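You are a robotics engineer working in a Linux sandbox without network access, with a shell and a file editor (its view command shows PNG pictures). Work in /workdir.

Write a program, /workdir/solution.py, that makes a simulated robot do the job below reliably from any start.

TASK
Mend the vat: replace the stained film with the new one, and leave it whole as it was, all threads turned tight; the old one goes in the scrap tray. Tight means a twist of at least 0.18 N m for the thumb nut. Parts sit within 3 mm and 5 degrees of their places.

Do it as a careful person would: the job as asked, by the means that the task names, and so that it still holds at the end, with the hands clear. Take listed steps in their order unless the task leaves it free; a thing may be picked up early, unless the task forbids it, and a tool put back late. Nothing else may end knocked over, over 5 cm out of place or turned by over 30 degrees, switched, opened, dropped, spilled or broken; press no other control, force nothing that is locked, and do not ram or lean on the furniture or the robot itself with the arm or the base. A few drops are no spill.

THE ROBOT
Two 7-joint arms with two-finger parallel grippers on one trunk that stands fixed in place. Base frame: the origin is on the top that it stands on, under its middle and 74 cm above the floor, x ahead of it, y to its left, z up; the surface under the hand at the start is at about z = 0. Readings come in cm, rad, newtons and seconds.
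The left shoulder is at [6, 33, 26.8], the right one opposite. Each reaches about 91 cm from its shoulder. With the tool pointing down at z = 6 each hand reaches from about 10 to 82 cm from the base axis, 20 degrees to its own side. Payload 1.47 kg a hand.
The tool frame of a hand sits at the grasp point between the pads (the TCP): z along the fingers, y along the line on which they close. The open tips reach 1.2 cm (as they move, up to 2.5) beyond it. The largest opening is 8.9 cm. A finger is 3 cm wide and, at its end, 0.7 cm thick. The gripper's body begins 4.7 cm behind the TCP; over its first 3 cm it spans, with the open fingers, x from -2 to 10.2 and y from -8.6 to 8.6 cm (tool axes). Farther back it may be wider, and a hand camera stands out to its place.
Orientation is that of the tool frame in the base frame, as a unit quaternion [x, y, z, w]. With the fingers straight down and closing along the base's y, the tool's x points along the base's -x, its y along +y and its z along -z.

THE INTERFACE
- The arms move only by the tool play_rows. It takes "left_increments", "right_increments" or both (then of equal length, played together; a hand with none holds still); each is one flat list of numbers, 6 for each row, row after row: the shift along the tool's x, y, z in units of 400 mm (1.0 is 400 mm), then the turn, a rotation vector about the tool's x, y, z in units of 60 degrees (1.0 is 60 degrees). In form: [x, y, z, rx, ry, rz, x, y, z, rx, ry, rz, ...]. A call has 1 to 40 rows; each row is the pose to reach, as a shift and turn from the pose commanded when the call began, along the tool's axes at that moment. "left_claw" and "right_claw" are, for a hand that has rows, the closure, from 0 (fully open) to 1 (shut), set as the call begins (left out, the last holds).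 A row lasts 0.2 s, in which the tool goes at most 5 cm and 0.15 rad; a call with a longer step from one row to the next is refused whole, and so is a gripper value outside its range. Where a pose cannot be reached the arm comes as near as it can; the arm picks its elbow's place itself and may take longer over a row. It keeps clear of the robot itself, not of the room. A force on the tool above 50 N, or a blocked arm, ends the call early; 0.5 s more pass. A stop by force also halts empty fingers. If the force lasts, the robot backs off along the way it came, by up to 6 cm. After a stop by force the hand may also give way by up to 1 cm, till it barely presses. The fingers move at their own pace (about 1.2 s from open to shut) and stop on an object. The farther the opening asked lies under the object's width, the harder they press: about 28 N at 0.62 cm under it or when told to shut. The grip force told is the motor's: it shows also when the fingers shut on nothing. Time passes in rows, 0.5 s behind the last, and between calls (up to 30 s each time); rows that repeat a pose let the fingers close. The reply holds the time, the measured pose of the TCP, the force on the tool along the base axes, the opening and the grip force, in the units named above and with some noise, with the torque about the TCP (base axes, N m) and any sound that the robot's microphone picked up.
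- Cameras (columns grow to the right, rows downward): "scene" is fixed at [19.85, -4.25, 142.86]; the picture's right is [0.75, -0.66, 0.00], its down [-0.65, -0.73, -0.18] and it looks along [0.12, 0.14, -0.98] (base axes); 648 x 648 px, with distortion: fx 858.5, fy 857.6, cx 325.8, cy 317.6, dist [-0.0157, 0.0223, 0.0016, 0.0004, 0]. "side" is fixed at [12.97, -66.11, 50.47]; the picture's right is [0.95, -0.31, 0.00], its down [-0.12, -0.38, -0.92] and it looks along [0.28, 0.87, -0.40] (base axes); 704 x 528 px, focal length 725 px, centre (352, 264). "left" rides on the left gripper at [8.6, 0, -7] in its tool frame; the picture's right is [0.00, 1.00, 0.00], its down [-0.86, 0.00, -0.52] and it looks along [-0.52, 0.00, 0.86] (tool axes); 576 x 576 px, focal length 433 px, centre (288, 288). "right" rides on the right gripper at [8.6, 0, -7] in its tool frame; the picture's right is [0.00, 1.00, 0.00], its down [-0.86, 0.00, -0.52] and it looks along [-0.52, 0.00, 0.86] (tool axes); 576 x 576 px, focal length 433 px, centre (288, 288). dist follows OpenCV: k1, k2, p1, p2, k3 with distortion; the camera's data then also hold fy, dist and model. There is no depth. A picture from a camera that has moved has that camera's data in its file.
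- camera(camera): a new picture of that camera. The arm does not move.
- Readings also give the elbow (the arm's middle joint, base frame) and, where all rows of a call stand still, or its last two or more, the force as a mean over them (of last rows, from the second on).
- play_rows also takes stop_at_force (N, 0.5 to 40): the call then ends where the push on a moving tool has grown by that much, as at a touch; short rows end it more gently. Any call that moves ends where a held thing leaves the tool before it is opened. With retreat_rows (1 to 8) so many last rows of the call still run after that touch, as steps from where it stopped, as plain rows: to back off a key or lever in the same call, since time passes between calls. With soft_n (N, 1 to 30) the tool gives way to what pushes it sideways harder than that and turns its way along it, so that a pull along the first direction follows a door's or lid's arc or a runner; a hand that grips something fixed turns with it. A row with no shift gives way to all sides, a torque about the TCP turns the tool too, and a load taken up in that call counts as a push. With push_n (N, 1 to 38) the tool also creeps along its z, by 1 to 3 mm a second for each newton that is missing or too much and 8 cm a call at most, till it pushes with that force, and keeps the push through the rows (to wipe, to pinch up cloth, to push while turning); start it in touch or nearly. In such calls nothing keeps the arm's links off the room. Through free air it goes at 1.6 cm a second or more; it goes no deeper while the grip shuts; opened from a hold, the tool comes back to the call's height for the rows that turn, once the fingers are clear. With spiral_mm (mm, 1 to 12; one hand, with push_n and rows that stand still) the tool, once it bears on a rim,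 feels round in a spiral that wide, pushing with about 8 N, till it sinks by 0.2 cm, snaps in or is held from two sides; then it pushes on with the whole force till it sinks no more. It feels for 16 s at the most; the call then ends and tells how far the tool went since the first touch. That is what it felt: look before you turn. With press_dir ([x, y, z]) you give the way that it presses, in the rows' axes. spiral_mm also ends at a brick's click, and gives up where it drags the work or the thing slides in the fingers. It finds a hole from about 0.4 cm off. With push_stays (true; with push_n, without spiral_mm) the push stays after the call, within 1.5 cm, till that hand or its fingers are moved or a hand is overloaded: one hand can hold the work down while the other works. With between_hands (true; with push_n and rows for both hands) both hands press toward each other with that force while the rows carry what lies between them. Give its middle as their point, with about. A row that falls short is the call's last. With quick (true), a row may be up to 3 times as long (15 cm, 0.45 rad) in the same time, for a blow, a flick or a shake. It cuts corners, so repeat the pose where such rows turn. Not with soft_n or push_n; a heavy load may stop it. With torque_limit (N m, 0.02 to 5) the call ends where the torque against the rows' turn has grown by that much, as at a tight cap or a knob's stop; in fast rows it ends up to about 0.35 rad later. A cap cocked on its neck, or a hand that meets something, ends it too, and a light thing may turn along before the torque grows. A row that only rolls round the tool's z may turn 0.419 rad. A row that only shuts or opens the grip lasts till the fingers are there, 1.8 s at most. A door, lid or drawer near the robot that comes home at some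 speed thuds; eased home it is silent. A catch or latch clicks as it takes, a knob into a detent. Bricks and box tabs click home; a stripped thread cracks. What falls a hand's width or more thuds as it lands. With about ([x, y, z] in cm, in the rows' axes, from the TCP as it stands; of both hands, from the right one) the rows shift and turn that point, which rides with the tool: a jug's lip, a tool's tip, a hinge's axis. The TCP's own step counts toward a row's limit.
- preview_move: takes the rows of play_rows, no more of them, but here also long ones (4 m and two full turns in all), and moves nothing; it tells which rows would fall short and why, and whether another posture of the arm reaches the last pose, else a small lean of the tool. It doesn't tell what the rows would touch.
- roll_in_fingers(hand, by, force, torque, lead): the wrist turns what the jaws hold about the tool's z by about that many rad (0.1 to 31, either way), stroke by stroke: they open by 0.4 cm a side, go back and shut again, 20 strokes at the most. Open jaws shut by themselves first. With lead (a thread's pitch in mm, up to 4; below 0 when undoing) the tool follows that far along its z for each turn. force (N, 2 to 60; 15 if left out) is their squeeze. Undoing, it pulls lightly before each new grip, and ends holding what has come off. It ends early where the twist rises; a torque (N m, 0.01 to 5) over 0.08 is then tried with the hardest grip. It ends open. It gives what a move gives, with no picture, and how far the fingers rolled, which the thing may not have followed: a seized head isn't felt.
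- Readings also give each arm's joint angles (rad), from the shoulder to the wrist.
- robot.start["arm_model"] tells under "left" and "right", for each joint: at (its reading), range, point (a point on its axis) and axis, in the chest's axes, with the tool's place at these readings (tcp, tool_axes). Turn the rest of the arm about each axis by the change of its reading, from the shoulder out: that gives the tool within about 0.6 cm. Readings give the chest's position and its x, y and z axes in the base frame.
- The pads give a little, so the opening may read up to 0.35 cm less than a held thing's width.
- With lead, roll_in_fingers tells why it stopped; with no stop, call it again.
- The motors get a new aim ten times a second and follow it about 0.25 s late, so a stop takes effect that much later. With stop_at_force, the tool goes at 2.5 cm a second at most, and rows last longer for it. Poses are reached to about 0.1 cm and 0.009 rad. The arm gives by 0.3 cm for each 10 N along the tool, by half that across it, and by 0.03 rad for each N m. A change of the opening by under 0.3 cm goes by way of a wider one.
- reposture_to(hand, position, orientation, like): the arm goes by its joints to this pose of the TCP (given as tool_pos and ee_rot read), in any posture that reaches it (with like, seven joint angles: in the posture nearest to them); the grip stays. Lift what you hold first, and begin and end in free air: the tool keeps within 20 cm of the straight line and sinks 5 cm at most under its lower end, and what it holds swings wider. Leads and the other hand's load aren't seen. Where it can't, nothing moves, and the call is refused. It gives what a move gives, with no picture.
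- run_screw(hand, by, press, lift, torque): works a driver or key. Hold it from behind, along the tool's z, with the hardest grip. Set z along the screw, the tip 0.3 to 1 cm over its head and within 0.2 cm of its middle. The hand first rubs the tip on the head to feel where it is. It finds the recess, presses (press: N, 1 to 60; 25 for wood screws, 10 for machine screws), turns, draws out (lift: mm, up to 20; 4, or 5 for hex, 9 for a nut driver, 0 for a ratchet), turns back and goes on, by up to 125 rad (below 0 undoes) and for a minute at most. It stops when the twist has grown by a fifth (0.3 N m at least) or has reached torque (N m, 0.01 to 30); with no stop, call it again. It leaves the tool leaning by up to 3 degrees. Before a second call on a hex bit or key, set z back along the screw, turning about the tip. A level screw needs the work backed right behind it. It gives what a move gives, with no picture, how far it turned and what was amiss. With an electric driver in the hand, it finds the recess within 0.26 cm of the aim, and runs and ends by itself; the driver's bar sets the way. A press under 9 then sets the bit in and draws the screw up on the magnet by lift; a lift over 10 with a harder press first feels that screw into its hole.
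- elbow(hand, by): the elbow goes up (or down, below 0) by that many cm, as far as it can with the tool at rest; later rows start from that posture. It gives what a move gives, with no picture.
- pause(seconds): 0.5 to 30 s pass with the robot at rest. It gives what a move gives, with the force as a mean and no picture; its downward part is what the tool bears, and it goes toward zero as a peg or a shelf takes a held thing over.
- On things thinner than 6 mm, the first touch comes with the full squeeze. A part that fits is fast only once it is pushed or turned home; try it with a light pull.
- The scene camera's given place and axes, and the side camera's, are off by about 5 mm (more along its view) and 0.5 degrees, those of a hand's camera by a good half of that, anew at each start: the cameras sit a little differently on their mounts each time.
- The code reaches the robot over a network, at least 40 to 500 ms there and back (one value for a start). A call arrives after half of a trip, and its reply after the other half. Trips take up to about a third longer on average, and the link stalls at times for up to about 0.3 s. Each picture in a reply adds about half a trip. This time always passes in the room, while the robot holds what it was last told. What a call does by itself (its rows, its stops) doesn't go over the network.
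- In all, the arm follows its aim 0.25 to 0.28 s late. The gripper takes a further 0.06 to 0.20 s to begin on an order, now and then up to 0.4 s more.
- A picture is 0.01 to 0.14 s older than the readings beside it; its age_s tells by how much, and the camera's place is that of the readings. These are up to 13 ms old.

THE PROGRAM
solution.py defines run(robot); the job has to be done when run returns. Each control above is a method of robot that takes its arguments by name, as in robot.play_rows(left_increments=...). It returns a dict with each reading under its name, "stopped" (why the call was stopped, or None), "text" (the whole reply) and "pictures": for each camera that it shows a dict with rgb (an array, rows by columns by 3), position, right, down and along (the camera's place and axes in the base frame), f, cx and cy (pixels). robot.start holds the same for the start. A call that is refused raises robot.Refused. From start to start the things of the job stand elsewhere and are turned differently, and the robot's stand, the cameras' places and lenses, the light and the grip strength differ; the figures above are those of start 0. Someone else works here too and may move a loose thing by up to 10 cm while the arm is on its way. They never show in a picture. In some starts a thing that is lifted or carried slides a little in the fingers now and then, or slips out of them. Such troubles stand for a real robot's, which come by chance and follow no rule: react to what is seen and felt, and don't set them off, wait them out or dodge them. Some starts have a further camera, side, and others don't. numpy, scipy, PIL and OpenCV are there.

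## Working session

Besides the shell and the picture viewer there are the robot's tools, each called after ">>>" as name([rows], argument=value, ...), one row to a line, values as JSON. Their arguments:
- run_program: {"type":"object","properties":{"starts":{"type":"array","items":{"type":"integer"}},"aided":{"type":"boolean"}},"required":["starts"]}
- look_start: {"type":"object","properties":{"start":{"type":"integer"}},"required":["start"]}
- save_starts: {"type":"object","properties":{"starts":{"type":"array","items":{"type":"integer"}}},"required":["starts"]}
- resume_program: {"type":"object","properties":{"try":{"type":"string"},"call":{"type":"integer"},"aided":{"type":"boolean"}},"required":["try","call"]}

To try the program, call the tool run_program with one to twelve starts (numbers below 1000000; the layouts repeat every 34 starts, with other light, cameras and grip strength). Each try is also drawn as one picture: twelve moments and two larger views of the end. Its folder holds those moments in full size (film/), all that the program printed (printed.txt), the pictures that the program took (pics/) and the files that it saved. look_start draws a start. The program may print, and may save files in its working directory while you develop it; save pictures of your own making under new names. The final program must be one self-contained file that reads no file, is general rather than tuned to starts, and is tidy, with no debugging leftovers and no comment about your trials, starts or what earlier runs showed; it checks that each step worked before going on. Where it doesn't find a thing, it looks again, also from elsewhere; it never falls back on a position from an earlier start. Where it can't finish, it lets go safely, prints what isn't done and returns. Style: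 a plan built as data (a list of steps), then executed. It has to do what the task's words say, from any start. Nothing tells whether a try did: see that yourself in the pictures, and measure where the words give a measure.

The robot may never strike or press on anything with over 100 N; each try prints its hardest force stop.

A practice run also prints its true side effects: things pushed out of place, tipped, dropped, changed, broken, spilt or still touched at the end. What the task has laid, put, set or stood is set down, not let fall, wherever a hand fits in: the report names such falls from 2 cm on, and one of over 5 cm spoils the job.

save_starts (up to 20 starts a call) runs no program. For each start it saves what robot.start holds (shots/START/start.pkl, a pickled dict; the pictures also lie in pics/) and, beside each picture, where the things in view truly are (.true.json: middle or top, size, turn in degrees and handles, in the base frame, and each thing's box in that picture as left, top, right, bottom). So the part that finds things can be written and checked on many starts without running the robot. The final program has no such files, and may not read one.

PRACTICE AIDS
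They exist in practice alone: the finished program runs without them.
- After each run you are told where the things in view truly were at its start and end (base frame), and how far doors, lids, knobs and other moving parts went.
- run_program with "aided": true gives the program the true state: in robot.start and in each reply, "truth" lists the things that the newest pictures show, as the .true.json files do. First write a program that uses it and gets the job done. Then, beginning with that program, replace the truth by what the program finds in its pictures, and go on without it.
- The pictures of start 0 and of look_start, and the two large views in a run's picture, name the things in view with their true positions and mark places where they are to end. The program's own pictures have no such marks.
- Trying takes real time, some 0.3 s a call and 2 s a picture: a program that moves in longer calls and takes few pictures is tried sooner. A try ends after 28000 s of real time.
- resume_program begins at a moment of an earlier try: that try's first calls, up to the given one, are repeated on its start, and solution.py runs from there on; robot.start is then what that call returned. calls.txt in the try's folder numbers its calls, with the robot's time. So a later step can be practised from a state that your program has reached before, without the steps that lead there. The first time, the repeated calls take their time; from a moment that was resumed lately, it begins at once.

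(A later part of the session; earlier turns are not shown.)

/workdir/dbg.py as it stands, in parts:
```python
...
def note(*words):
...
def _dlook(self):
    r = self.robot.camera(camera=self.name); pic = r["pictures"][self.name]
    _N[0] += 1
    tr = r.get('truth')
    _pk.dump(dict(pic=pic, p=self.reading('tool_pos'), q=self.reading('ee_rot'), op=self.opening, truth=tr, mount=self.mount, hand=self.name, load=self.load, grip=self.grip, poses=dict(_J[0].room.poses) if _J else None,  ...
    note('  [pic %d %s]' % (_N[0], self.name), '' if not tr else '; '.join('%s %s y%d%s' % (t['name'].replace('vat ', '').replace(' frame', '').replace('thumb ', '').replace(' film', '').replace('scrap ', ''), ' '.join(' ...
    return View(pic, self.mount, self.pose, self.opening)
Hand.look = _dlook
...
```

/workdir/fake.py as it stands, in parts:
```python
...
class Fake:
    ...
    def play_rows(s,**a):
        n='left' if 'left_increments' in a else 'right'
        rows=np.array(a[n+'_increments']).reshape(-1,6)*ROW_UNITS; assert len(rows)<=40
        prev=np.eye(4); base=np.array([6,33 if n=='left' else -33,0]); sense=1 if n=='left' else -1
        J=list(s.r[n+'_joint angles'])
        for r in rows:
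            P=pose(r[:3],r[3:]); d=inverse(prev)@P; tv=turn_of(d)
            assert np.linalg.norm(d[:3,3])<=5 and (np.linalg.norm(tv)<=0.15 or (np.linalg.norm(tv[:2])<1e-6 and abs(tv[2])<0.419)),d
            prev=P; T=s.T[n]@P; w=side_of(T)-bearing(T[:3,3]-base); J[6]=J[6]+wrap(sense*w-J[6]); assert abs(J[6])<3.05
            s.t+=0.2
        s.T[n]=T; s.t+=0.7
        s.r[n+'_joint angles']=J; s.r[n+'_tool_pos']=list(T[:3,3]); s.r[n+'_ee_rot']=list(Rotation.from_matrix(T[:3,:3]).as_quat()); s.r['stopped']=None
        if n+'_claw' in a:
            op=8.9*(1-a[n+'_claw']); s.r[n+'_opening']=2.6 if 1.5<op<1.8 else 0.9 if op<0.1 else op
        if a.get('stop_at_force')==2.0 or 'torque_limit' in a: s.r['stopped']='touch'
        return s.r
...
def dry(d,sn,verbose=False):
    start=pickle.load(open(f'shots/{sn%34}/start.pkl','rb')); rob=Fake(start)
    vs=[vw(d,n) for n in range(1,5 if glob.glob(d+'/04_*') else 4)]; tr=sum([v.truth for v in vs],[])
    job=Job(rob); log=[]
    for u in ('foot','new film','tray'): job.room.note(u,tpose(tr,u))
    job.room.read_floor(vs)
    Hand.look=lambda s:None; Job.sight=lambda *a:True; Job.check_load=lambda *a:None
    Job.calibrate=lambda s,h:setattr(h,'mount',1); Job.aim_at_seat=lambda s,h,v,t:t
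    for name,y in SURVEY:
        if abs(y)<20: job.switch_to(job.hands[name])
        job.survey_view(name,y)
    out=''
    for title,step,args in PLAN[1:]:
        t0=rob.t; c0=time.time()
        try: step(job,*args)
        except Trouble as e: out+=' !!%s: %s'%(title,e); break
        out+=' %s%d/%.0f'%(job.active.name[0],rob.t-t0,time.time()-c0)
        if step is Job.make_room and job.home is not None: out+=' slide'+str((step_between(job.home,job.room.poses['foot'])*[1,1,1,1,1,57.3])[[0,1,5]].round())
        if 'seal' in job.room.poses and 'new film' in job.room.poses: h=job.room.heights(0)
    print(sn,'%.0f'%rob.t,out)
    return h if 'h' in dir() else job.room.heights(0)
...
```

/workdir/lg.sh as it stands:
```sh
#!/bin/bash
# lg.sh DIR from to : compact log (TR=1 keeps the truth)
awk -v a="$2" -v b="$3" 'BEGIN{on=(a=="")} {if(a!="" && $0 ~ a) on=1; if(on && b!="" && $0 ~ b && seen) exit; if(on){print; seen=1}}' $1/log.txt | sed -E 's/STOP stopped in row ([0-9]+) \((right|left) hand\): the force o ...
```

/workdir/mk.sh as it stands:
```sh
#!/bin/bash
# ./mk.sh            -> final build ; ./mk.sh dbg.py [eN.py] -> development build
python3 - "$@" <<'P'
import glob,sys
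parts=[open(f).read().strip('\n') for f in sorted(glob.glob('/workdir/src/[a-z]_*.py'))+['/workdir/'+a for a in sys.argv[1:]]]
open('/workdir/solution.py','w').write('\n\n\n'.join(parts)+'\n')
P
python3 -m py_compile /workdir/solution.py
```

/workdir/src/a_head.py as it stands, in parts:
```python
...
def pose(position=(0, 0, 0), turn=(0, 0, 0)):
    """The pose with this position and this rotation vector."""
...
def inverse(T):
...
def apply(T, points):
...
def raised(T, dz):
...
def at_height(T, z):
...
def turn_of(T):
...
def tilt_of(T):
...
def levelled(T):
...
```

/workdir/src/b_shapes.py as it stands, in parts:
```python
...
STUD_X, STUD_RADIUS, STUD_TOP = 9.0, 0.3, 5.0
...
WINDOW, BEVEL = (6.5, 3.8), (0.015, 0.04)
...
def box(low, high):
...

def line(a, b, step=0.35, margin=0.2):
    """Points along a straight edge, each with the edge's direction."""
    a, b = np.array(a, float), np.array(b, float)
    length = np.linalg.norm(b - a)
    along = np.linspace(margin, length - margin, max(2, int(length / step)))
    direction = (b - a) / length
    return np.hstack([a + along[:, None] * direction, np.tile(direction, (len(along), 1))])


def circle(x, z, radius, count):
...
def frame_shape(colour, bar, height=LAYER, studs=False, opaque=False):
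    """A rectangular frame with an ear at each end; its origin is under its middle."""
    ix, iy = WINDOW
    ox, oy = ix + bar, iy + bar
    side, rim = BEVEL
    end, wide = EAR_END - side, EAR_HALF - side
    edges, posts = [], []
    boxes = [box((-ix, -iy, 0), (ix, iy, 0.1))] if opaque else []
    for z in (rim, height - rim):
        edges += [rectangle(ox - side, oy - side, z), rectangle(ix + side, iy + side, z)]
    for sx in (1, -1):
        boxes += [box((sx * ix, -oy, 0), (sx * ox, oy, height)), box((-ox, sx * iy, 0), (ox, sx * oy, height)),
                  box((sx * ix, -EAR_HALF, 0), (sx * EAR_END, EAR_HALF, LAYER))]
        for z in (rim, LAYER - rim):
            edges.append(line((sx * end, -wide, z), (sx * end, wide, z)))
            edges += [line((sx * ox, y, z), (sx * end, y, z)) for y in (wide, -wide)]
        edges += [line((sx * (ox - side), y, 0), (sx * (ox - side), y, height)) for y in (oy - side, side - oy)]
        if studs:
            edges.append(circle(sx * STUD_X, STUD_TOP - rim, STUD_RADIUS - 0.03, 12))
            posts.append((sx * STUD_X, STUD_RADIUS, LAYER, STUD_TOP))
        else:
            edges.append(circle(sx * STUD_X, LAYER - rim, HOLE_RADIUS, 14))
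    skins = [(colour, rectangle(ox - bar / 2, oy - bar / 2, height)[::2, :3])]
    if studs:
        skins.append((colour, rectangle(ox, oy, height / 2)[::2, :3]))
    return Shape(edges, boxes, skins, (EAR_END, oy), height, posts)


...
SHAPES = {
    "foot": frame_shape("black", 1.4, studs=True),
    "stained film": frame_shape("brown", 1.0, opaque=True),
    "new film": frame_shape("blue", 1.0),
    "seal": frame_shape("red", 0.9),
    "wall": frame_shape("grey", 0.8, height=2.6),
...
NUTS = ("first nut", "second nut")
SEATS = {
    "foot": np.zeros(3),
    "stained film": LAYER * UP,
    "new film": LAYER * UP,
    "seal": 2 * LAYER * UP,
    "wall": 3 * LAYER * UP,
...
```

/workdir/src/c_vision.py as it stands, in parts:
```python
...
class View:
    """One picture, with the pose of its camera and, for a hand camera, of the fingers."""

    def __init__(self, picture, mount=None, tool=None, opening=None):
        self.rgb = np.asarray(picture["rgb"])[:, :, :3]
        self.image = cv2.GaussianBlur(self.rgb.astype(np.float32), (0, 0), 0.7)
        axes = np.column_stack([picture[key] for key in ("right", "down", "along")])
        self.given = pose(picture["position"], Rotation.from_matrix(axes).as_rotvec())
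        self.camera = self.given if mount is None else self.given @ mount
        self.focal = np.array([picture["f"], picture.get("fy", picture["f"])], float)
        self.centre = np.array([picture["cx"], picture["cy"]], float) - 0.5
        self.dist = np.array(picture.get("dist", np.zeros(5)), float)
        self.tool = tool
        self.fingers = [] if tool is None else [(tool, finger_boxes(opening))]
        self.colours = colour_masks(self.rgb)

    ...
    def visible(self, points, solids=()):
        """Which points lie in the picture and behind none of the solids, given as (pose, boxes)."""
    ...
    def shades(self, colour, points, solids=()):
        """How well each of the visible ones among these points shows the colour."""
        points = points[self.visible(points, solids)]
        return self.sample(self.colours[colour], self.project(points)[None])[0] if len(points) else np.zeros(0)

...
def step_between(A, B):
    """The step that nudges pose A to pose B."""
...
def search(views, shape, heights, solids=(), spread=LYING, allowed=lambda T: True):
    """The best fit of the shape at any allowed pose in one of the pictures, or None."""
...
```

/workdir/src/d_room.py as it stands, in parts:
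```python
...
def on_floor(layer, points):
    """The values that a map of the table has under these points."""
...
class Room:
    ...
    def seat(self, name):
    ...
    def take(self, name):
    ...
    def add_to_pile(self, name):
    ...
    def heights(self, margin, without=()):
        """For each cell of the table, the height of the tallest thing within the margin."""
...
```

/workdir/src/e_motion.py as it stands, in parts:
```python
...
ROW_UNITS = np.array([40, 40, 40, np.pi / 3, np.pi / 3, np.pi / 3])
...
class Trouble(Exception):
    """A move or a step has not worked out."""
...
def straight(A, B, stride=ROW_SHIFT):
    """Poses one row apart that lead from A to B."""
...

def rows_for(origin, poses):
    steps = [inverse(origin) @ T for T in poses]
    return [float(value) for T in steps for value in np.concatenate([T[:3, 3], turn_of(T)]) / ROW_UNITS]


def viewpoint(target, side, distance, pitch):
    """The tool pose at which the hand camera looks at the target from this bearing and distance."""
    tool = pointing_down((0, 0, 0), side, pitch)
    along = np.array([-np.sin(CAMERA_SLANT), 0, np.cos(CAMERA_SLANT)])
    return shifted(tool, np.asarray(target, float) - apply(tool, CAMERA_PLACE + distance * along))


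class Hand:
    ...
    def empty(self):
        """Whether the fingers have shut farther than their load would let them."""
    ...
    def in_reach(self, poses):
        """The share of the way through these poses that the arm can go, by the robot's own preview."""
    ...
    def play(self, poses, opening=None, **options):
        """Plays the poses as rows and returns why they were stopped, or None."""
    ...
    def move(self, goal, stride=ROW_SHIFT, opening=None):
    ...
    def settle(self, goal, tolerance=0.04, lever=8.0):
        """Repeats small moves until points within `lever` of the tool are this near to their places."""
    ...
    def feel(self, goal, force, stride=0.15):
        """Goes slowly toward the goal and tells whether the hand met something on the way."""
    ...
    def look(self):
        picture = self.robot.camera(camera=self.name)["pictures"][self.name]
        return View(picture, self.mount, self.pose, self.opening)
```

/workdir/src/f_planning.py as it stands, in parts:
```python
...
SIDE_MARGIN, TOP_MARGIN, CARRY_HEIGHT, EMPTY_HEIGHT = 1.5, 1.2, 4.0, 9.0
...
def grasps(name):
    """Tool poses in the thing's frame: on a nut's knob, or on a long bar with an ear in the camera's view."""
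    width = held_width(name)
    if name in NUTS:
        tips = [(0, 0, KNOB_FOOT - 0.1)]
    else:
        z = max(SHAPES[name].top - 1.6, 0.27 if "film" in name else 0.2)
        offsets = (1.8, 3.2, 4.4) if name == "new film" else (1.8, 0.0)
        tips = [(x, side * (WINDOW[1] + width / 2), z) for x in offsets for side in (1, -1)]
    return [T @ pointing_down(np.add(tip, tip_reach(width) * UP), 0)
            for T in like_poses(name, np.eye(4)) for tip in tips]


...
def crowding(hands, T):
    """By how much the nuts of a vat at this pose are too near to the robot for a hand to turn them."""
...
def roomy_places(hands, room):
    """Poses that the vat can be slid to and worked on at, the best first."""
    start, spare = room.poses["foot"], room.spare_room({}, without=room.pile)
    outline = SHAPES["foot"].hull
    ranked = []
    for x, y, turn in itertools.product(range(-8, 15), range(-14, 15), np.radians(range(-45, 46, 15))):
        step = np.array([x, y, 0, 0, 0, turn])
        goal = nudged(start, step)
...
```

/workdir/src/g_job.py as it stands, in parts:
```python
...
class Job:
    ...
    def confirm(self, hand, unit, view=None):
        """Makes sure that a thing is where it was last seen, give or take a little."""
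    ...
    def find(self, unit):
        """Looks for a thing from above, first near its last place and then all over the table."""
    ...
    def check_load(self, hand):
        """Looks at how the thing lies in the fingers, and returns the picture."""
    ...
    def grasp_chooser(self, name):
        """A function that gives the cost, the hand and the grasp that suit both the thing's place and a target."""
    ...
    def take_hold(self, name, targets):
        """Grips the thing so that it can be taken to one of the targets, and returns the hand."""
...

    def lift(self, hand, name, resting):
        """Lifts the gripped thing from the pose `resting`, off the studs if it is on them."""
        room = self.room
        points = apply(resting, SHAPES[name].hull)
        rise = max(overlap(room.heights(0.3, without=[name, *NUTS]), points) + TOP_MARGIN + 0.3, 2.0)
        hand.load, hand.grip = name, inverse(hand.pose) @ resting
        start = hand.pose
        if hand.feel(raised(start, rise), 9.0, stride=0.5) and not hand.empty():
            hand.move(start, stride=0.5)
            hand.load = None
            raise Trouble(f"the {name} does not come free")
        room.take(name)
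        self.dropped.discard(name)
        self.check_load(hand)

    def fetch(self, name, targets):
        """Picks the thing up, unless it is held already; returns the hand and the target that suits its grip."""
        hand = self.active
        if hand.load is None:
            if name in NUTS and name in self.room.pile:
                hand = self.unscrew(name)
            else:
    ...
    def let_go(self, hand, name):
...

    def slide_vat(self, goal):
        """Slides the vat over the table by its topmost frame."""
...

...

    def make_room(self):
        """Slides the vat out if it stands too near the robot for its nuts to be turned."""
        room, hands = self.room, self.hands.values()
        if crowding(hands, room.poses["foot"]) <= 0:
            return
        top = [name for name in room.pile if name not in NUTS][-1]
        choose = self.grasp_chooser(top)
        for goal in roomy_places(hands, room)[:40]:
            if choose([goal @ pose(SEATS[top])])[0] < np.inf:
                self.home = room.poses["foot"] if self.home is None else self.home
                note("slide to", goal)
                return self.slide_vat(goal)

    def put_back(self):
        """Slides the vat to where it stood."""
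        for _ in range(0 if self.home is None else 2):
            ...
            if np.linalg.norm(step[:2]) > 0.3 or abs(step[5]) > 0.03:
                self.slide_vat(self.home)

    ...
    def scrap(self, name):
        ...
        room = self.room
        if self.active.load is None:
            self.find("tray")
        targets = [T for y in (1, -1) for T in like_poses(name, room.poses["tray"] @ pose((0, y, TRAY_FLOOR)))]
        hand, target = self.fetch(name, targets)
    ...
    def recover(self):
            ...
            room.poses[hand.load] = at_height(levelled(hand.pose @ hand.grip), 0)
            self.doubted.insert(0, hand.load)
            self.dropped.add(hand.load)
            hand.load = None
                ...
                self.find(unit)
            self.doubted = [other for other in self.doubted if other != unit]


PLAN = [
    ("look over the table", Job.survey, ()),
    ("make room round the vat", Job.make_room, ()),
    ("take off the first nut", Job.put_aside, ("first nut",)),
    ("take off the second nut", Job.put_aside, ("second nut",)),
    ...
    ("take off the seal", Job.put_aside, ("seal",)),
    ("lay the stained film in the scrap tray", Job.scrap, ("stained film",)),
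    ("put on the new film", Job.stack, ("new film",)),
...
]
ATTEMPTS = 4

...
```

```bash
cd /workdir && TR=1 W=200 ./lg.sh runs/014_start0 "STEP lay" | sed -E 's/(foot|new|seal|wall|nut) [-0-9. ]+y-?[0-9]+; //g' | grep -v "^\[pic.*\] tray" | head -75
```

```text
STEP lay the stained film in the scrap tray
426.4 l play18 claw=0.0 p [32.9,43.86,25.78] psi 22.38 tilt 25.8 F [-0.7,-0.2,-0.6] T [0.03,0.0,0.01] op 8.89/0 J [-0.3,-0.0,0.1]
[pic 28 left] stained 29.3 23.3 0.9 y-89; tray 34.6 44.
sight tray <34.52 44.63 -0.00 y0.1 t0.0> m0.49 n232 c1.00
search <34.85 44.54 -0.00 y-0.0 t0.0> m0.64 n232 c1.00
432.6 l play18 claw=0.73 p [33.91,21.57,12.75] psi -88.70 tilt 0.3 F [1.3,0.0,-0.5] T [0.0,0.01,0.01] op 2.34/0 J [0.5,-0.2,-1.1]
[pic 29 left] stained 29.3 23.3 0.9 y-89; tray 34.6 44.
sight foot <29.41 23.26 0.00 y91.4 t0.0> m0.84 n745 c0.98
434.3 l play2  p [33.65,21.45,9.62] psi -88.54 tilt 0.2 F [-0.4,0.0,-0.4] T [0.03,-0.02,0.01] op 2.34/0 J [0.6,-0.2,-1.1]
437.5 l play12 force=4.0 p [33.75,21.71,3.7] psi -88.54 tilt 0.4 F [-0.6,0.7,0.0] T [-0.02,-0.02,0.02] op 2.34/0 J [0.6,-0.2,-1.1]
438.6 l play2  p [33.75,21.58,3.69] psi -88.54 tilt 0.3 F [-0.4,0.2,0.6] T [-0.01,0.02,0.02] op 2.34/0 J [0.6,-0.2,-1.1]
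440.1 l play1 claw=1.0 p [33.73,21.54,3.74] psi -88.54 tilt 0.3 F [-1.9,-0.3,-0.6] T [0.0,-0.01,0.0] op 0.98/28 J [0.6,-0.2,-1.1]
442.8 l play10 force=9.0 p [33.83,21.49,8.44] psi -88.54 tilt 0.3 F [-0.9,0.0,-0.5] T [-0.03,0.02,0.01] op 0.00/22 J [0.5,-0.2,-1.1]
TROUBLE the stained film has left the fingers
444.3 l play1 claw=0.74 p [33.84,21.47,8.44] psi -88.54 tilt 0.3 F [1.0,0.0,0.9] T [0.04,-0.02,0.02] op 2.23/0 J [0.5,-0.2,-1.1]
446.7 l play8 force=15.0 p [33.71,21.55,12.06] psi -88.54 tilt 0.1 F [0.6,0.0,-0.2] T [0.0,0.03,-0.02] op 2.23/0 J [0.5,-0.2,-1.1]
450.1 l play12 claw=0.0 p [28.33,23.74,25.8] psi -22.48 tilt 26.0 F [-0.3,0.3,0.8] T [-0.01,0.0,-0.02] op 8.89/0 J [0.3,0.1,-0.1]
[pic 30 left] stained 29.4 23.3 1.3 y-88 t5; tray 34.6 
sight stained film <29.51 23.22 2.05 y91.8 t10.1> m0.76 n478 c0.98
453.3 l play9 claw=0.0 p [33.71,44.11,25.86] psi 21.90 tilt 25.7 F [0.4,-0.6,0.3] T [0.05,-0.01,-0.02] op 8.89/0 J [-0.3,-0.1,0.1]
[pic 31 left] stained 29.4 23.3 1.3 y-88 t5; tray 34.6 
sight tray <34.84 44.66 -0.00 y-0.1 t0.0> m0.67 n232 c1.00
search <34.84 44.58 -0.00 y-0.1 t0.0> m0.67 n232 c1.00
458.6 l play18 claw=0.73 p [33.92,21.79,13.52] psi -89.11 tilt 9.9 F [0.2,0.1,-0.1] T [0.0,0.0,0.04] op 2.45/0 J [0.7,-0.4,-1.2]
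[pic 32 left] stained 29.4 23.3 1.3 y-88 t5; tray 34.6 
sight stained film <29.53 23.22 2.44 y91.7 t5.3> m0.93 n443 c0.97
460.4 l play2  p [33.92,21.87,11.41] psi -88.30 tilt 5.6 F [-0.6,-0.4,0.3] T [-0.05,0.05,-0.01] op 2.45/0 J [0.7,-0.4,-1.2]
463.7 l play13 force=4.0 p [34.08,21.9,5.35] psi -88.36 tilt 5.3 F [0.2,0.2,0.2] T [0.03,0.04,-0.01] op 2.45/0 J [0.7,-0.4,-1.2]
464.8 l play2  p [33.9,21.81,5.37] psi -88.36 tilt 5.3 F [-0.1,0.3,-0.6] T [0.01,0.01,-0.02] op 2.45/0 J [0.7,-0.4,-1.2]
466.2 l play1 claw=1.0 p [33.86,21.81,5.35] psi -88.36 tilt 5.3 F [-1.2,0.1,-0.3] T [0.01,0.0,-0.01] op 0.98/27 J [0.7,-0.4,-1.2]
468.2 l play9 force=9.0 p [34.01,21.71,7.56] psi -88.42 tilt 5.3 F [-0.3,-0.1,-0.4] T [-0.03,0.01,-0.01] op 0.00/20 J [0.7,-0.4,-1.2] STOP stopped in row 7 (left hand): the held thing left the tool; t
TROUBLE the stained film has left the fingers
469.5 l play1 claw=0.74 p [34.01,21.71,7.56] psi -88.42 tilt 5.3 F [-0.3,0.1,-1.0] T [-0.02,-0.03,0.0] op 2.28/0 J [0.7,-0.4,-1.2]
472.0 l play9 force=15.0 p [34.03,21.67,12.02] psi -88.42 tilt 5.3 F [0.3,0.3,-0.7] T [-0.02,-0.02,-0.01] op 2.28/0 J [0.6,-0.3,-1.1]
475.3 l play12 claw=0.0 p [28.29,23.78,25.82] psi -22.69 tilt 25.8 F [-0.7,-0.2,0.5] T [0.02,0.01,-0.03] op 8.87/0 J [0.3,0.1,-0.1]
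[pic 33 left] stained 29.7 23.2 0.9 y-88 t8; tray 34.6 
sight stained film <29.81 23.14 2.27 y92.1 t7.1> m0.90 n465 c0.98
478.5 l play9 claw=0.0 p [33.77,44.13,25.64] psi 22.08 tilt 26.0 F [-0.1,0.2,-0.2] T [-0.02,0.02,0.03] op 8.87/0 J [-0.3,-0.1,0.1]
[pic 34 left] stained 29.7 23.2 0.9 y-88 t8; tray 34.6 
sight tray <34.84 44.66 -0.00 y-0.0 t0.0> m0.67 n232 c1.00
search <34.84 44.59 -0.00 y-0.1 t0.0> m0.78 n232 c1.00
484.3 l play18 claw=0.73 p [33.83,21.72,14.71] psi -87.53 tilt 6.8 F [0.0,-0.2,0.6] T [-0.02,-0.01,0.04] op 2.43/0 J [0.6,-0.2,-1.1]
[pic 35 left] stained 29.7 23.2 0.9 y-88 t8; tray 34.6 
sight stained film <29.81 23.09 2.41 y92.1 t7.7> m0.97 n393 c0.98
486.1 l play2  p [33.92,21.78,11.69] psi -87.37 tilt 8.0 F [0.4,-0.5,-0.7] T [-0.02,0.04,-0.03] op 2.43/0 J [0.6,-0.3,-1.1]
489.2 l play12 force=4.0 p [33.83,21.62,5.78] psi -87.41 tilt 7.4 F [-0.2,-0.7,0.4] T [-0.04,-0.01,0.0] op 2.43/0 J [0.6,-0.3,-1.1]
490.3 l play2  p [33.78,21.68,5.83] psi -87.45 tilt 8.0 F [-0.3,0.2,0.5] T [-0.02,-0.01,0.0] op 2.43/0 J [0.6,-0.3,-1.1]
491.8 l play1 claw=1.0 p [33.76,21.69,5.8] psi -87.46 tilt 7.9 F [-0.6,0.3,0.4] T [0.0,0.01,0.07] op 1.00/27 J [0.6,-0.3,-1.1]
494.2 l play9 force=9.0 p [33.95,21.74,9.22] psi -87.37 tilt 8.0 F [-0.2,0.1,0.4] T [0.01,0.01,-0.01] op 0.00/19 J [0.6,-0.3,-1.1] STOP stopped in row 9 (left hand): the held thing left the tool; the 
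TROUBLE the stained film has left the fingers
495.7 l play1 claw=0.74 p [33.92,21.75,9.19] psi -87.37 tilt 8.0 F [-0.5,-0.2,-0.3] T [-0.01,0.01,-0.02] op 2.27/0 J [0.6,-0.3,-1.1]
497.6 l play6 force=15.0 p [33.9,21.76,12.02] psi -87.37 tilt 8.0 F [-0.5,-0.5,-0.6] T [-0.01,0.0,-0.04] op 2.27/0 J [0.6,-0.2,-1.1]
501.0 l play12 claw=0.0 p [28.66,23.63,25.84] psi -22.21 tilt 25.6 F [0.3,0.8,-0.3] T [-0.02,0.0,0.0] op 8.90/0 J [0.3,0.1,-0.1]
[pic 36 left] stained 30.9 23.2 0.9 y-87; tray 34.6 44.
sight stained film <29.88 23.17 1.00 y93.1 t4.9> m0.62 n429 c0.36
search <30.95 23.17 0.99 y93.0 t0.7> m0.95 n462 c0.98
505.6 l play9 claw=0.0 p [33.69,44.08,25.86] psi 21.84 tilt 25.9 F [-0.1,0.5,0.8] T [0.01,0.01,-0.01] op 8.90/0 J [-0.3,-0.1,0.1]
[pic 37 left] stained 30.9 23.2 0.9 y-87; tray 34.6 44.
sight tray <34.82 44.66 -0.00 y-0.1 t0.0> m0.67 n232 c0.99
search <34.82 44.56 -0.00 y-0.1 t0.0> m0.66 n232 c1.00
511.4 l play18 claw=0.73 p [26.82,21.14,12.64] psi -87.25 tilt 0.5 F [-0.4,0.5,0.7] T [-0.03,-0.02,0.01] op 2.40/0 J [0.6,-0.1,-0.9]
[pic 38 left] stained 30.9 23.2 0.9 y-87; tray 34.6 44.
sight stained film <30.97 23.17 1.02 y93.0 t0.0> m0.93 n441 c0.98
513.1 l play2  p [26.8,21.11,9.87] psi -87.08 tilt 0.4 F [-0.1,-0.2,0.8] T [-0.01,-0.02,-0.02] op 2.40/0 J [0.6,-0.1,-0.9]
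516.4 l play13 force=4.0 p [26.79,21.12,3.69] psi -86.60 tilt 0.2 F [-0.3,0.4,-0.4] T [-0.02,-0.01,-0.01] op 2.40/0 J [0.6,-0.2,-0.9]
517.5 l play2  p [26.79,21.16,3.8] psi -87.08 tilt 0.2 F [0.3,-0.1,0.0] T [0.0,0.02,0.0] op 2.40/0 J [0.6,-0.2,-0.9]
519.0 l play1 claw=1.0 p [26.74,21.17,3.78] psi -87.08 tilt 0.2 F [-0.5,0.2,0.1] T [0.0,0.02,0.03] op 1.02/27 J [0.6,-0.2,-0.9]
521.9 l play11 force=9.0 p [26.75,21.12,9.28] psi -87.08 tilt 0.3 F [0.9,-0.9,-0.3] T [-0.01,-0.01,0.01] op 1.02/28 J [0.6,-0.1,-0.9]
[pic 39 left] stained 30.9 23.2 6.4 y-87; tray 34.6 44.
held stained film <31.05 23.07 6.49 y92.9 t0.1> m0.85 n267 c0.95 (0.04 -0.06 0.02 | -0.09 -0.04 0.10)
526.1 l play14  p [36.68,41.07,7.49] psi -0.34 tilt 0.5 F [0.2,-0.1,0.1] T [0.01,0.02,0.0] op 1.02/27 J [-0.0,-0.3,-0.2]
[pic 40 left] stained 34.9 45.4 4.6 y0; tray 34.6 44.5 
held stained film <34.98 45.40 4.70 y179.7 t0.2> m0.82 n336 c0.94 (0.01 0.09 0.03 | -0.06 0.01 -0.06)
sight tray <34.28 44.64 -0.00 y-0.2 t0.0> m0.92 n54 c0.98
528.8 l play8 force=4.0 p [35.93,41.51,3.82] psi -0.34 tilt 0.4 F [-0.4,-0.2,0.0] T [-0.03,0.02,0.01] op 1.02/28 J [0.0,-0.3,-0.2]
```

```bash
cd /workdir && grep -h "^held\|STEP\|^slide\|^booked" runs/014_start0/log.txt | cut -c1-200; grep -h "STOP" runs/014_start0/log.txt | grep -v "as much as" | sed -E 's/.*STOP/STOP/' | cut -c1-400; grep -h "force=15.0.*STOP" runs/014_start33/log.txt | cut -c1-420; ./lg.sh runs/014_start0 "slide to" "STEP" | grep -v "calibr\|pic\|claw=0.55" | tail -9;  TR=1 ./lg.sh runs/014_start0 "STEP put on the new" | head -24 | tail -17
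```

```text
STEP look over the table
STEP make room round the vat
slide to <29.13 23.34 0.00 y90.7 t0.0>
STEP take off the first nut
booked {wall <15.00 -10.00 0.00 y80.0 t0.0>, seal <43.00 21.00 0.00 y90.0 t0.0>, first nut <32.00 8.00 0.00 y0.0 t0.0>, second nut <19.00 9.00 0.00 y0.0 t0.0>}
held first nut <29.22 32.33 6.77 y84.6 t0.8> m0.79 n123 c0.78 (0.06 0.09 -0.00 | 0.09 0.78 0.00)
held first nut <32.15 8.31 4.06 y-44.8 t1.0> m0.55 n127 c0.77 (0.02 -0.16 0.00 | -0.04 -0.87 0.00)
STEP take off the second nut
held second nut <29.54 14.27 6.74 y1.1 t0.7> m0.53 n142 c0.77 (0.11 0.01 -0.01 | -0.04 0.84 0.00)
held second nut <18.98 9.23 4.04 y-67.4 t0.5> m0.59 n126 c0.77 (-0.10 -0.08 -0.00 | -0.04 -0.73 0.00)
STEP take off the wall
held wall <29.64 23.27 5.78 y91.6 t0.3> m0.75 n220 c0.89 (0.05 -0.08 -0.04 | -0.24 0.13 -0.21)
held wall <14.99 -10.00 3.76 y79.6 t0.5> m0.77 n220 c0.84 (-0.08 -0.03 -0.07 | 0.68 -0.48 0.27)
STEP take off the seal
held seal <29.52 23.23 5.83 y91.3 t0.5> m0.80 n285 c0.98 (0.04 -0.06 -0.10 | 0.33 -0.08 -0.07)
held seal <43.11 21.01 3.93 y90.2 t0.1> m0.85 n270 c0.98 (-0.03 -0.01 -0.00 | -0.08 -0.10 0.15)
STEP lay the stained film in the scrap tray
held stained film <31.05 23.07 6.49 y92.9 t0.1> m0.85 n267 c0.95 (0.04 -0.06 0.02 | -0.09 -0.04 0.10)
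held stained film <34.98 45.40 4.70 y179.7 t0.2> m0.82 n336 c0.94 (0.01 0.09 0.03 | -0.06 0.01 -0.06)
STEP put on the new film
held new film <36.33 -1.80 1.98 y17.9 t0.2> m0.85 n273 c0.98 (-0.01 0.03 -0.07 | 0.03 0.08 -0.23)
held new film <29.38 23.15 6.81 y-88.1 t0.8> m0.83 n248 c0.94 (0.02 -0.13 -0.13 | -0.76 -0.04 -0.29)
held new film <30.96 23.19 6.54 y-86.7 t0.2> m0.85 n250 c0.96 (0.00 0.01 0.05 | -0.04 0.11 0.10)
held new film <30.84 23.32 6.65 y-86.6 t0.1> m0.74 n274 c0.96 (-0.03 -0.02 0.00 | 0.26 -0.12 0.06)
held new film <30.97 23.19 6.63 y-86.7 t0.2> m0.73 n277 c0.96 (-0.01 0.01 -0.01 | 0.13 -0.02 0.03)
held new film <30.93 23.13 6.65 y-87.1 t0.2> m0.70 n283 c0.96 (0.03 0.02 -0.02 | 0.11 0.02 -0.08)
STOP stopped in row 7 (left hand): the held thing left the tool; the commanded pose is now the measured one 
STOP stopped in row 9 (left hand): the held thing left the tool; the commanded pose is now the measured one 
      68.3 r play19 force=15.0 p [20.11, -11.08, 6.28] psi 61.75 tilt 0.7 F [2.0, 1.9, 0.8] T [-0.11, 0.08, -0.27] op 0.80/27 J [1.1, -0.1, -0.0] STOP stopped in row 2 (right hand): the force on the tool changed by as much as was asked; the commanded pose now lies on the row's line, as far along as the tool got 
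     100.9 r play23 force=15.0 p [20.15, -10.73, 6.19] psi 63.44 tilt 0.5 F [-1.0, 3.9, 0.1] T [-0.19, 0.12, -0.17] op 0.82/27 J [1.1, -0.1, -0.1] STOP stopped in row 3 (right hand): the force on the tool changed by as much as was asked; the commanded pose now lies on the row's line, as far along as the tool got 
     130.8 r play14 force=15.0 p [20.19, -10.54, 6.1] psi 62.77 tilt 0.3 F [1.5, 3.8, 1.0] T [-0.14, 0.05, -0.16] op 0.77/27 J [1.0, -0.0, -0.1] STOP stopped in row 3 (right hand): the force on the tool changed by as much as was asked; the commanded pose now lies on the row's line, as far along as the tool got 
     159.4 r play19 force=15.0 p [20.11, -10.15, 6.29] psi 64.01 tilt 0.1 F [-0.7, 3.2, 0.1] T [-0.07, 0.05, 0.07] op 0.80/27 J [1.0, 0.1, -0.1] STOP stopped in row 3 (right hand): the force on the tool changed by as much as was asked; the commanded pose now lies on the row's line, as far along as the tool got 
78.5 l play2  p [19.83,14.2,6.22] psi -59.59 tilt 0.4 F [0.0,0.1,-0.1] T [0.01,0.03,0.01] op 2.21/0 J [0.9,0.1,-0.2]
79.7 l play2  p [19.9,14.24,6.2] psi -59.08 tilt 0.1 F [-0.6,0.5,-0.4] T [-0.02,-0.01,0.02] op 2.21/0 J [0.9,0.1,-0.2]
81.1 l play1 claw=1.0 p [19.86,14.22,6.19] psi -59.18 tilt 0.1 F [-2.7,-0.9,0.2] T [0.0,-0.02,-0.04] op 0.81/28 J [0.9,0.1,-0.2]
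86.6 l play23 force=15.0 p [29.9,19.8,6.22] psi -81.08 tilt 0.3 F [-4.8,-2.1,-0.7] T [-0.24,0.04,0.11] op 0.81/28 J [0.7,-0.2,-0.8]
88.9 l play8 force=15.0 p [33.33,21.61,6.22] psi -88.79 tilt 0.2 F [-5.6,-3.6,0.9] T [0.28,0.12,0.38] op 0.81/28 J [0.7,-0.3,-1.1]
90.0 l play2  p [33.38,21.61,6.22] psi -89.19 tilt 0.1 F [-5.5,-2.2,0.9] T [-0.37,0.12,0.25] op 0.81/27 J [0.7,-0.3,-1.1]
92.0 l play1 claw=0.75 p [33.41,21.61,6.22] psi -89.11 tilt 0.1 F [0.0,0.3,-0.1] T [0.03,-0.04,0.01] op 2.23/0 J [0.7,-0.3,-1.1]
93.5 l play4  p [33.31,21.6,15.34] psi -89.68 tilt 0.3 F [-0.1,-0.4,-0.1] T [-0.02,0.02,0.03] op 2.23/0 J [0.6,-0.2,-1.0]
sight foot <29.24 23.38 0.00 y91.1 t0.0> m0.81 n1283 c0.99
545.5 l play1 claw=1.0 p [36.65,2.88,2.83] psi 17.95 tilt 0.3 F [0.5,1.0,-0.7] T [0.03,0.04,0.0] op 0.99/28 J [0.4,0.4,1.2]
547.0 l play4 force=9.0 p [36.72,2.87,4.74] psi 17.95 tilt 0.2 F [-0.5,-1.0,-0.2] T [0.02,0.03,0.01] op 0.99/28 J [0.4,0.4,1.2]
[pic 43 left] foot 30.9 23.2 0.0 y-87; new 36.2 -1.8 1.9 y18; seal 42.9 21.2 0.0 y-90; wall 14.8 -10.0 0.0 y-100; nut 32.0 8.0 0.0 y-169; nut 19.0 8.9 0.0 y0; stained 34.0 45.8 0.4 y0
held new film <36.33 -1.80 1.98 y17.9 t0.2> m0.85 n273 c0.98 (-0.01 0.03 -0.07 | 0.03 0.08 -0.23)
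551.9 l play18  p [33.62,21.48,9.44] psi -88.38 tilt 0.2 F [-0.7,0.2,-1.0] T [0.0,-0.01,0.01] op 0.99/28 J [0.3,0.1,-1.2]
[pic 44 left] foot 30.9 23.2 0.0 y-87; new 29.3 23.2 6.6 y-88 t1; seal 42.9 21.2 0.0 y-90; wall 14.8 -10.0 0.0 y-100; nut 32.0 8.0 0.0 y-169; nut 19.0 8.9 0.0 y0; stained 34.0 45.8 0.4 y0; tray 34.6 44.5 0.0 y0
held new film <29.38 23.15 6.81 y-88.1 t0.8> m0.83 n248 c0.94 (0.02 -0.13 -0.13 | -0.76 -0.04 -0.29)
sight foot <29.39 23.15 0.00 y91.9 t0.0> m0.35 n270 c0.39
search <31.01 23.16 0.00 y93.2 t0.0> m0.77 n352 c0.57
TROUBLE the foot is not where it was
554.7 l play6 force=15.0 p [33.69,21.52,11.85] psi -88.38 tilt 0.2 F [-0.4,1.1,0.0] T [0.02,-0.02,-0.01] op 0.99/28 J [0.3,0.1,-1.2]
558.0 l play12  p [34.9,20.9,17.01] psi -23.07 tilt 0.1 F [-0.2,-0.1,-0.9] T [0.02,0.0,0.03] op 0.99/27 J [0.1,0.3,-0.1]
[pic 45 left] foot 30.9 23.2 0.0 y-87; new 31.5 17.7 14.1 y-23 t1; seal 42.9 21.2 0.0 y-90; wall 14.8 -10.0 0.0 y-100; nut 32.0 8.0 0.0 y-169; nut 19.0 8.9 0.0 y0; stained 34.0 45.8 0.4 y0; tray 34.6 44.5 0.0 y0
sight foot <29.50 23.13 0.00 y92.0 t0.0> m0.26 n466 c0.44
search <30.99 23.19 0.00 y93.0 t0.0> m0.86 n459 c0.70
562.0 l play11  p [35.2,21.62,9.28] psi -86.92 tilt 1.1 F [-0.4,0.8,0.1] T [-0.02,0.01,0.0] op 0.99/27 J [0.3,0.1,-1.2]
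[pic 46 left] foot 30.9 23.2 0.0 y-87; new 30.9 23.3 6.4 y-87; seal 42.9 21.2 0.0 y-90; wall 14.8 -10.0 0.0 y-100; nut 32.0 8.0 0.0 y-169; nut 19.0 8.9 0.0 y0; stained 34.0 45.8 0.4 y0; tray 34.6 44.5 0.0 y0
```

```bash
cd /workdir && python3 mont.py runs/014_start0 3 0.75 29 30 33 36 44 45
```

```text
(no output)
```

View /workdir/v/a.jpg

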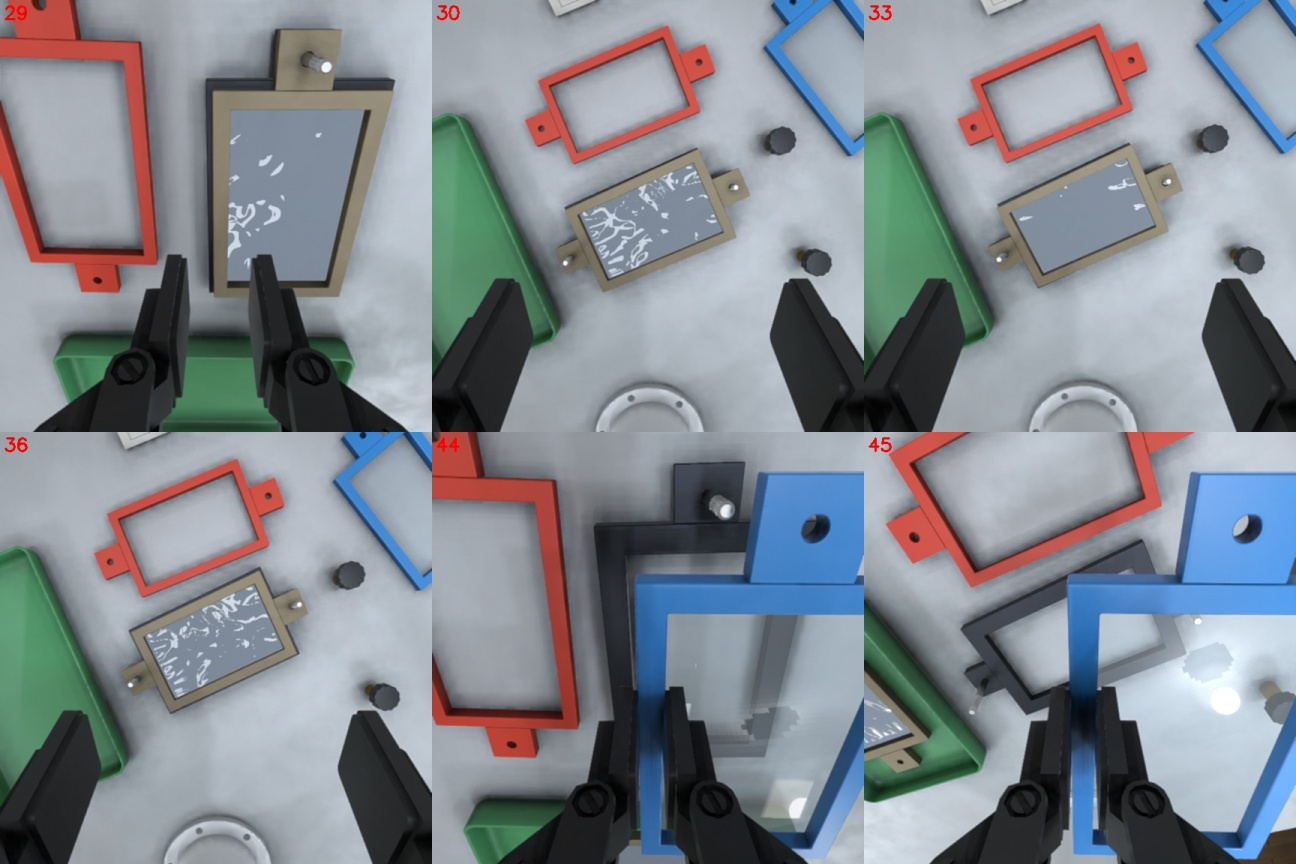

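```bash
cd /workdir && cat > ed.py <<'E'
import os,re
os.chdir('/workdir')
def sub(f,a,b,n=1):
    f=f if '.' in f else [os.path.join('src',x) for x in os.listdir('src') if x.startswith(f+'_')][0]
    s=open(f).read(); assert s.count(a)>=1,(f,a); open(f,'w').write(s.replace(a,b) if n==0 else s.replace(a,b,n))
def meth(f,name,new):
    """replace a function or method (up to the next def/class/comment at the same or lower indent)"""
    f=[os.path.join('src',x) for x in os.listdir('src') if x.startswith(f+'_')][0]
    s=open(f).read(); m=re.search(r'^( *)def %s\('%name,s,re.M); assert m,name
    e=re.compile(r'\n+(?= {0,%d}[^ \n])'%len(m.group(1))).search(s,m.end()); end=e.start() if e else len(s.rstrip('\n'))
    new=new.strip('\n')
    open(f,'w').write(s[:m.start()]+new+s[end:] if new else s[:m.start()]+s[e.end():])
E
python3 - <<'P'
from ed import *
meth('e','rows_for','''
def rows_for(origin, poses):
    """The poses as increments from the origin; the turns run on beyond half a circle."""
    rows, last = [], np.zeros(3)
    for T in poses:
        step = inverse(origin) @ T
        turn = turn_of(step)
        other_way = turn * (1 - 2 * np.pi / max(np.linalg.norm(turn), 1e-9))
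        last = min(turn, other_way, key=lambda option: np.linalg.norm(option - last))
        rows += (np.concatenate([step[:3, 3], last]) / ROW_UNITS).tolist()
    return rows
''')
sub('e','''        return View(picture, self.mount, self.pose, self.opening)''','''        veils = [(self.pose @ self.grip, MEMBRANE[None])] if self.load == "new film" else []
        return View(picture, self.mount, self.pose, self.opening, veils)''')
sub('dbg.py','return View(pic, self.mount, self.pose, self.opening)','return View(pic, self.mount, self.pose, self.opening, [(self.pose @ self.grip, MEMBRANE[None])] if self.load == "new film" else [])')
sub('c','tool=None, opening=None):','tool=None, opening=None, veils=()):')
sub('c','''"""One picture, with the pose of its camera and, for a hand camera, of the fingers."""''','''"""One picture, with the pose of its camera and of the fingers. Veils let edges through, but not colours."""''')
sub('c','        self.tool = tool\n','        self.veils = veils\n')
sub('c','points = points[self.visible(points, solids)]\n','points = points[self.visible(points, [*solids, *self.veils])]\n')
sub('b','''def line(a''','''MEMBRANE = box((-WINDOW[0], -WINDOW[1], 0), (*WINDOW, 0.1))


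def line(a''')
sub('b','[box((-ix, -iy, 0), (ix, iy, 0.1))] if opaque','[MEMBRANE] if opaque')
sub('f','SHAPES[name].top - 1.6','SHAPES[name].top - 2.2')
meth('g','lift','''
    def lift(self, hand, name, resting):
        """Lifts the gripped thing from the pose `resting`; if it is on the studs, it goes straight along them."""
        room, start = self.room, hand.pose
        hand.load, hand.grip = name, inverse(start) @ resting
        on_studs = np.linalg.norm((resting - room.seat(name))[:2, 3]) < 0.8
        if on_studs and tilt_of(resting) > 0.03:
            hand.move(levelled(resting) @ inverse(hand.grip), stride=0.2)
        points = apply(resting, SHAPES[name].hull)
        top = STUD_TOP if on_studs else on_floor(room.heights(0.3, without=[name]), points).max()
        rise = top + TOP_MARGIN + 0.4 - points[:, 2].min()
        if hand.feel(raised(hand.pose, rise), 9.0, stride=0.5) and not hand.empty():
            hand.move(start, stride=0.5)
            hand.load = None
            raise Trouble(f"the {name} does not come free")
        room.take(name)
        self.dropped.discard(name)
        view = self.check_load(hand)
        if on_studs:
            self.confirm(hand, "foot", view)
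''')
meth('g','slide_vat','''
    def move_vat(self, goal):
        """Takes the whole vat by its wall and moves it just above the table."""
        room = self.room
        hand = self.take_hold("wall", [goal @ pose(SEATS["wall"])])
        grip = inverse(hand.pose) @ room.poses["foot"]
        tool = goal @ inverse(grip)
        if hand.in_reach(straight(hand.pose, tool)) < 1:
            hand.failures.append(hand.pose)
            raise Trouble(f"the {hand.name} hand cannot move the vat that far")
        stopped = hand.play(straight(hand.pose, raised(hand.pose, 1.0), 0.25))
        stopped = stopped or hand.feel(raised(tool, 1.0), 15.0, stride=0.5)
        if not stopped:
            hand.settle(raised(tool, 0.7), 0.1)
        hand.move(at_height(hand.pose, tool[2, 3]), stride=0.2)
        room.note("foot", at_height(levelled(hand.pose @ grip), 0))
        self.let_go(hand, "wall")
        self.confirm(hand, "foot")
        if stopped:
            self.doubted += list(room.poses)
            raise Trouble("the vat did not get to its place")
''')
meth('g','make_room','''
    def make_room(self):
        """Moves the vat out if it stands too near the robot for its nuts to be turned."""
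        room, hands = self.room, self.hands.values()
        if crowding(hands, room.poses["foot"]) <= 0:
            return
        choose = self.grasp_chooser("wall")
        for goal in roomy_places(hands, room)[:40]:
            if choose([goal @ pose(SEATS["wall"])])[0] < np.inf:
                self.home = room.poses["foot"] if self.home is None else self.home
                note("move to", goal)
                return self.move_vat(goal)
''')
sub('g','"""Slides the vat to where it stood."""','"""Moves the vat to where it stood."""')
sub('g','self.slide_vat(self.home)','self.move_vat(self.home)')
sub('f','can be slid to','can be moved to')
sub('g','''        if self.active.load is None:
            self.find("tray")
''','')
sub('g','''    ("lay the stained''','''    ("look at the scrap tray", Job.find, ("tray",)),
    ("lay the stained''')
sub('g','ATTEMPTS = 4','ATTEMPTS = 6')
sub('g','''            self.doubted.insert(0, hand.load)
''','''            self.doubted[:0] = [hand.load, "foot"]
''')
sub('g','''            self.doubted = [other for other in self.doubted if other != unit]
''','''            self.doubted = [other for other in self.doubted if other != unit]
        for name in self.dropped - set(NUTS):
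            step = step_between(room.seat(name), room.poses[name])
            if np.linalg.norm(step[:3]) < 0.35 and tilt_of(room.poses[name]) < 0.035:
                room.add_to_pile(name)
                self.dropped.remove(name)
''')
sub('fake.py','assert len(rows)<=40','assert len(rows)<=40')
P
python3 fake.py runs/011_start{32,4} 2>&1 | tail; ./mk.sh dbg.py
```

```text
32 496  r0/0 r82/1 r82/0 r20/0 r21/0 r2/0 r24/0 r27/0 r24/0 r22/0 r77/0 r78/0 r0/0 r9/1
4 545  r19/0 slide[-3.  4. 30.] r83/1 r84/0 r21/0 r22/0 r3/0 r23/0 r26/0 r26/0 r22/0 r80/1 r80/0 r21/0 r4/0
```

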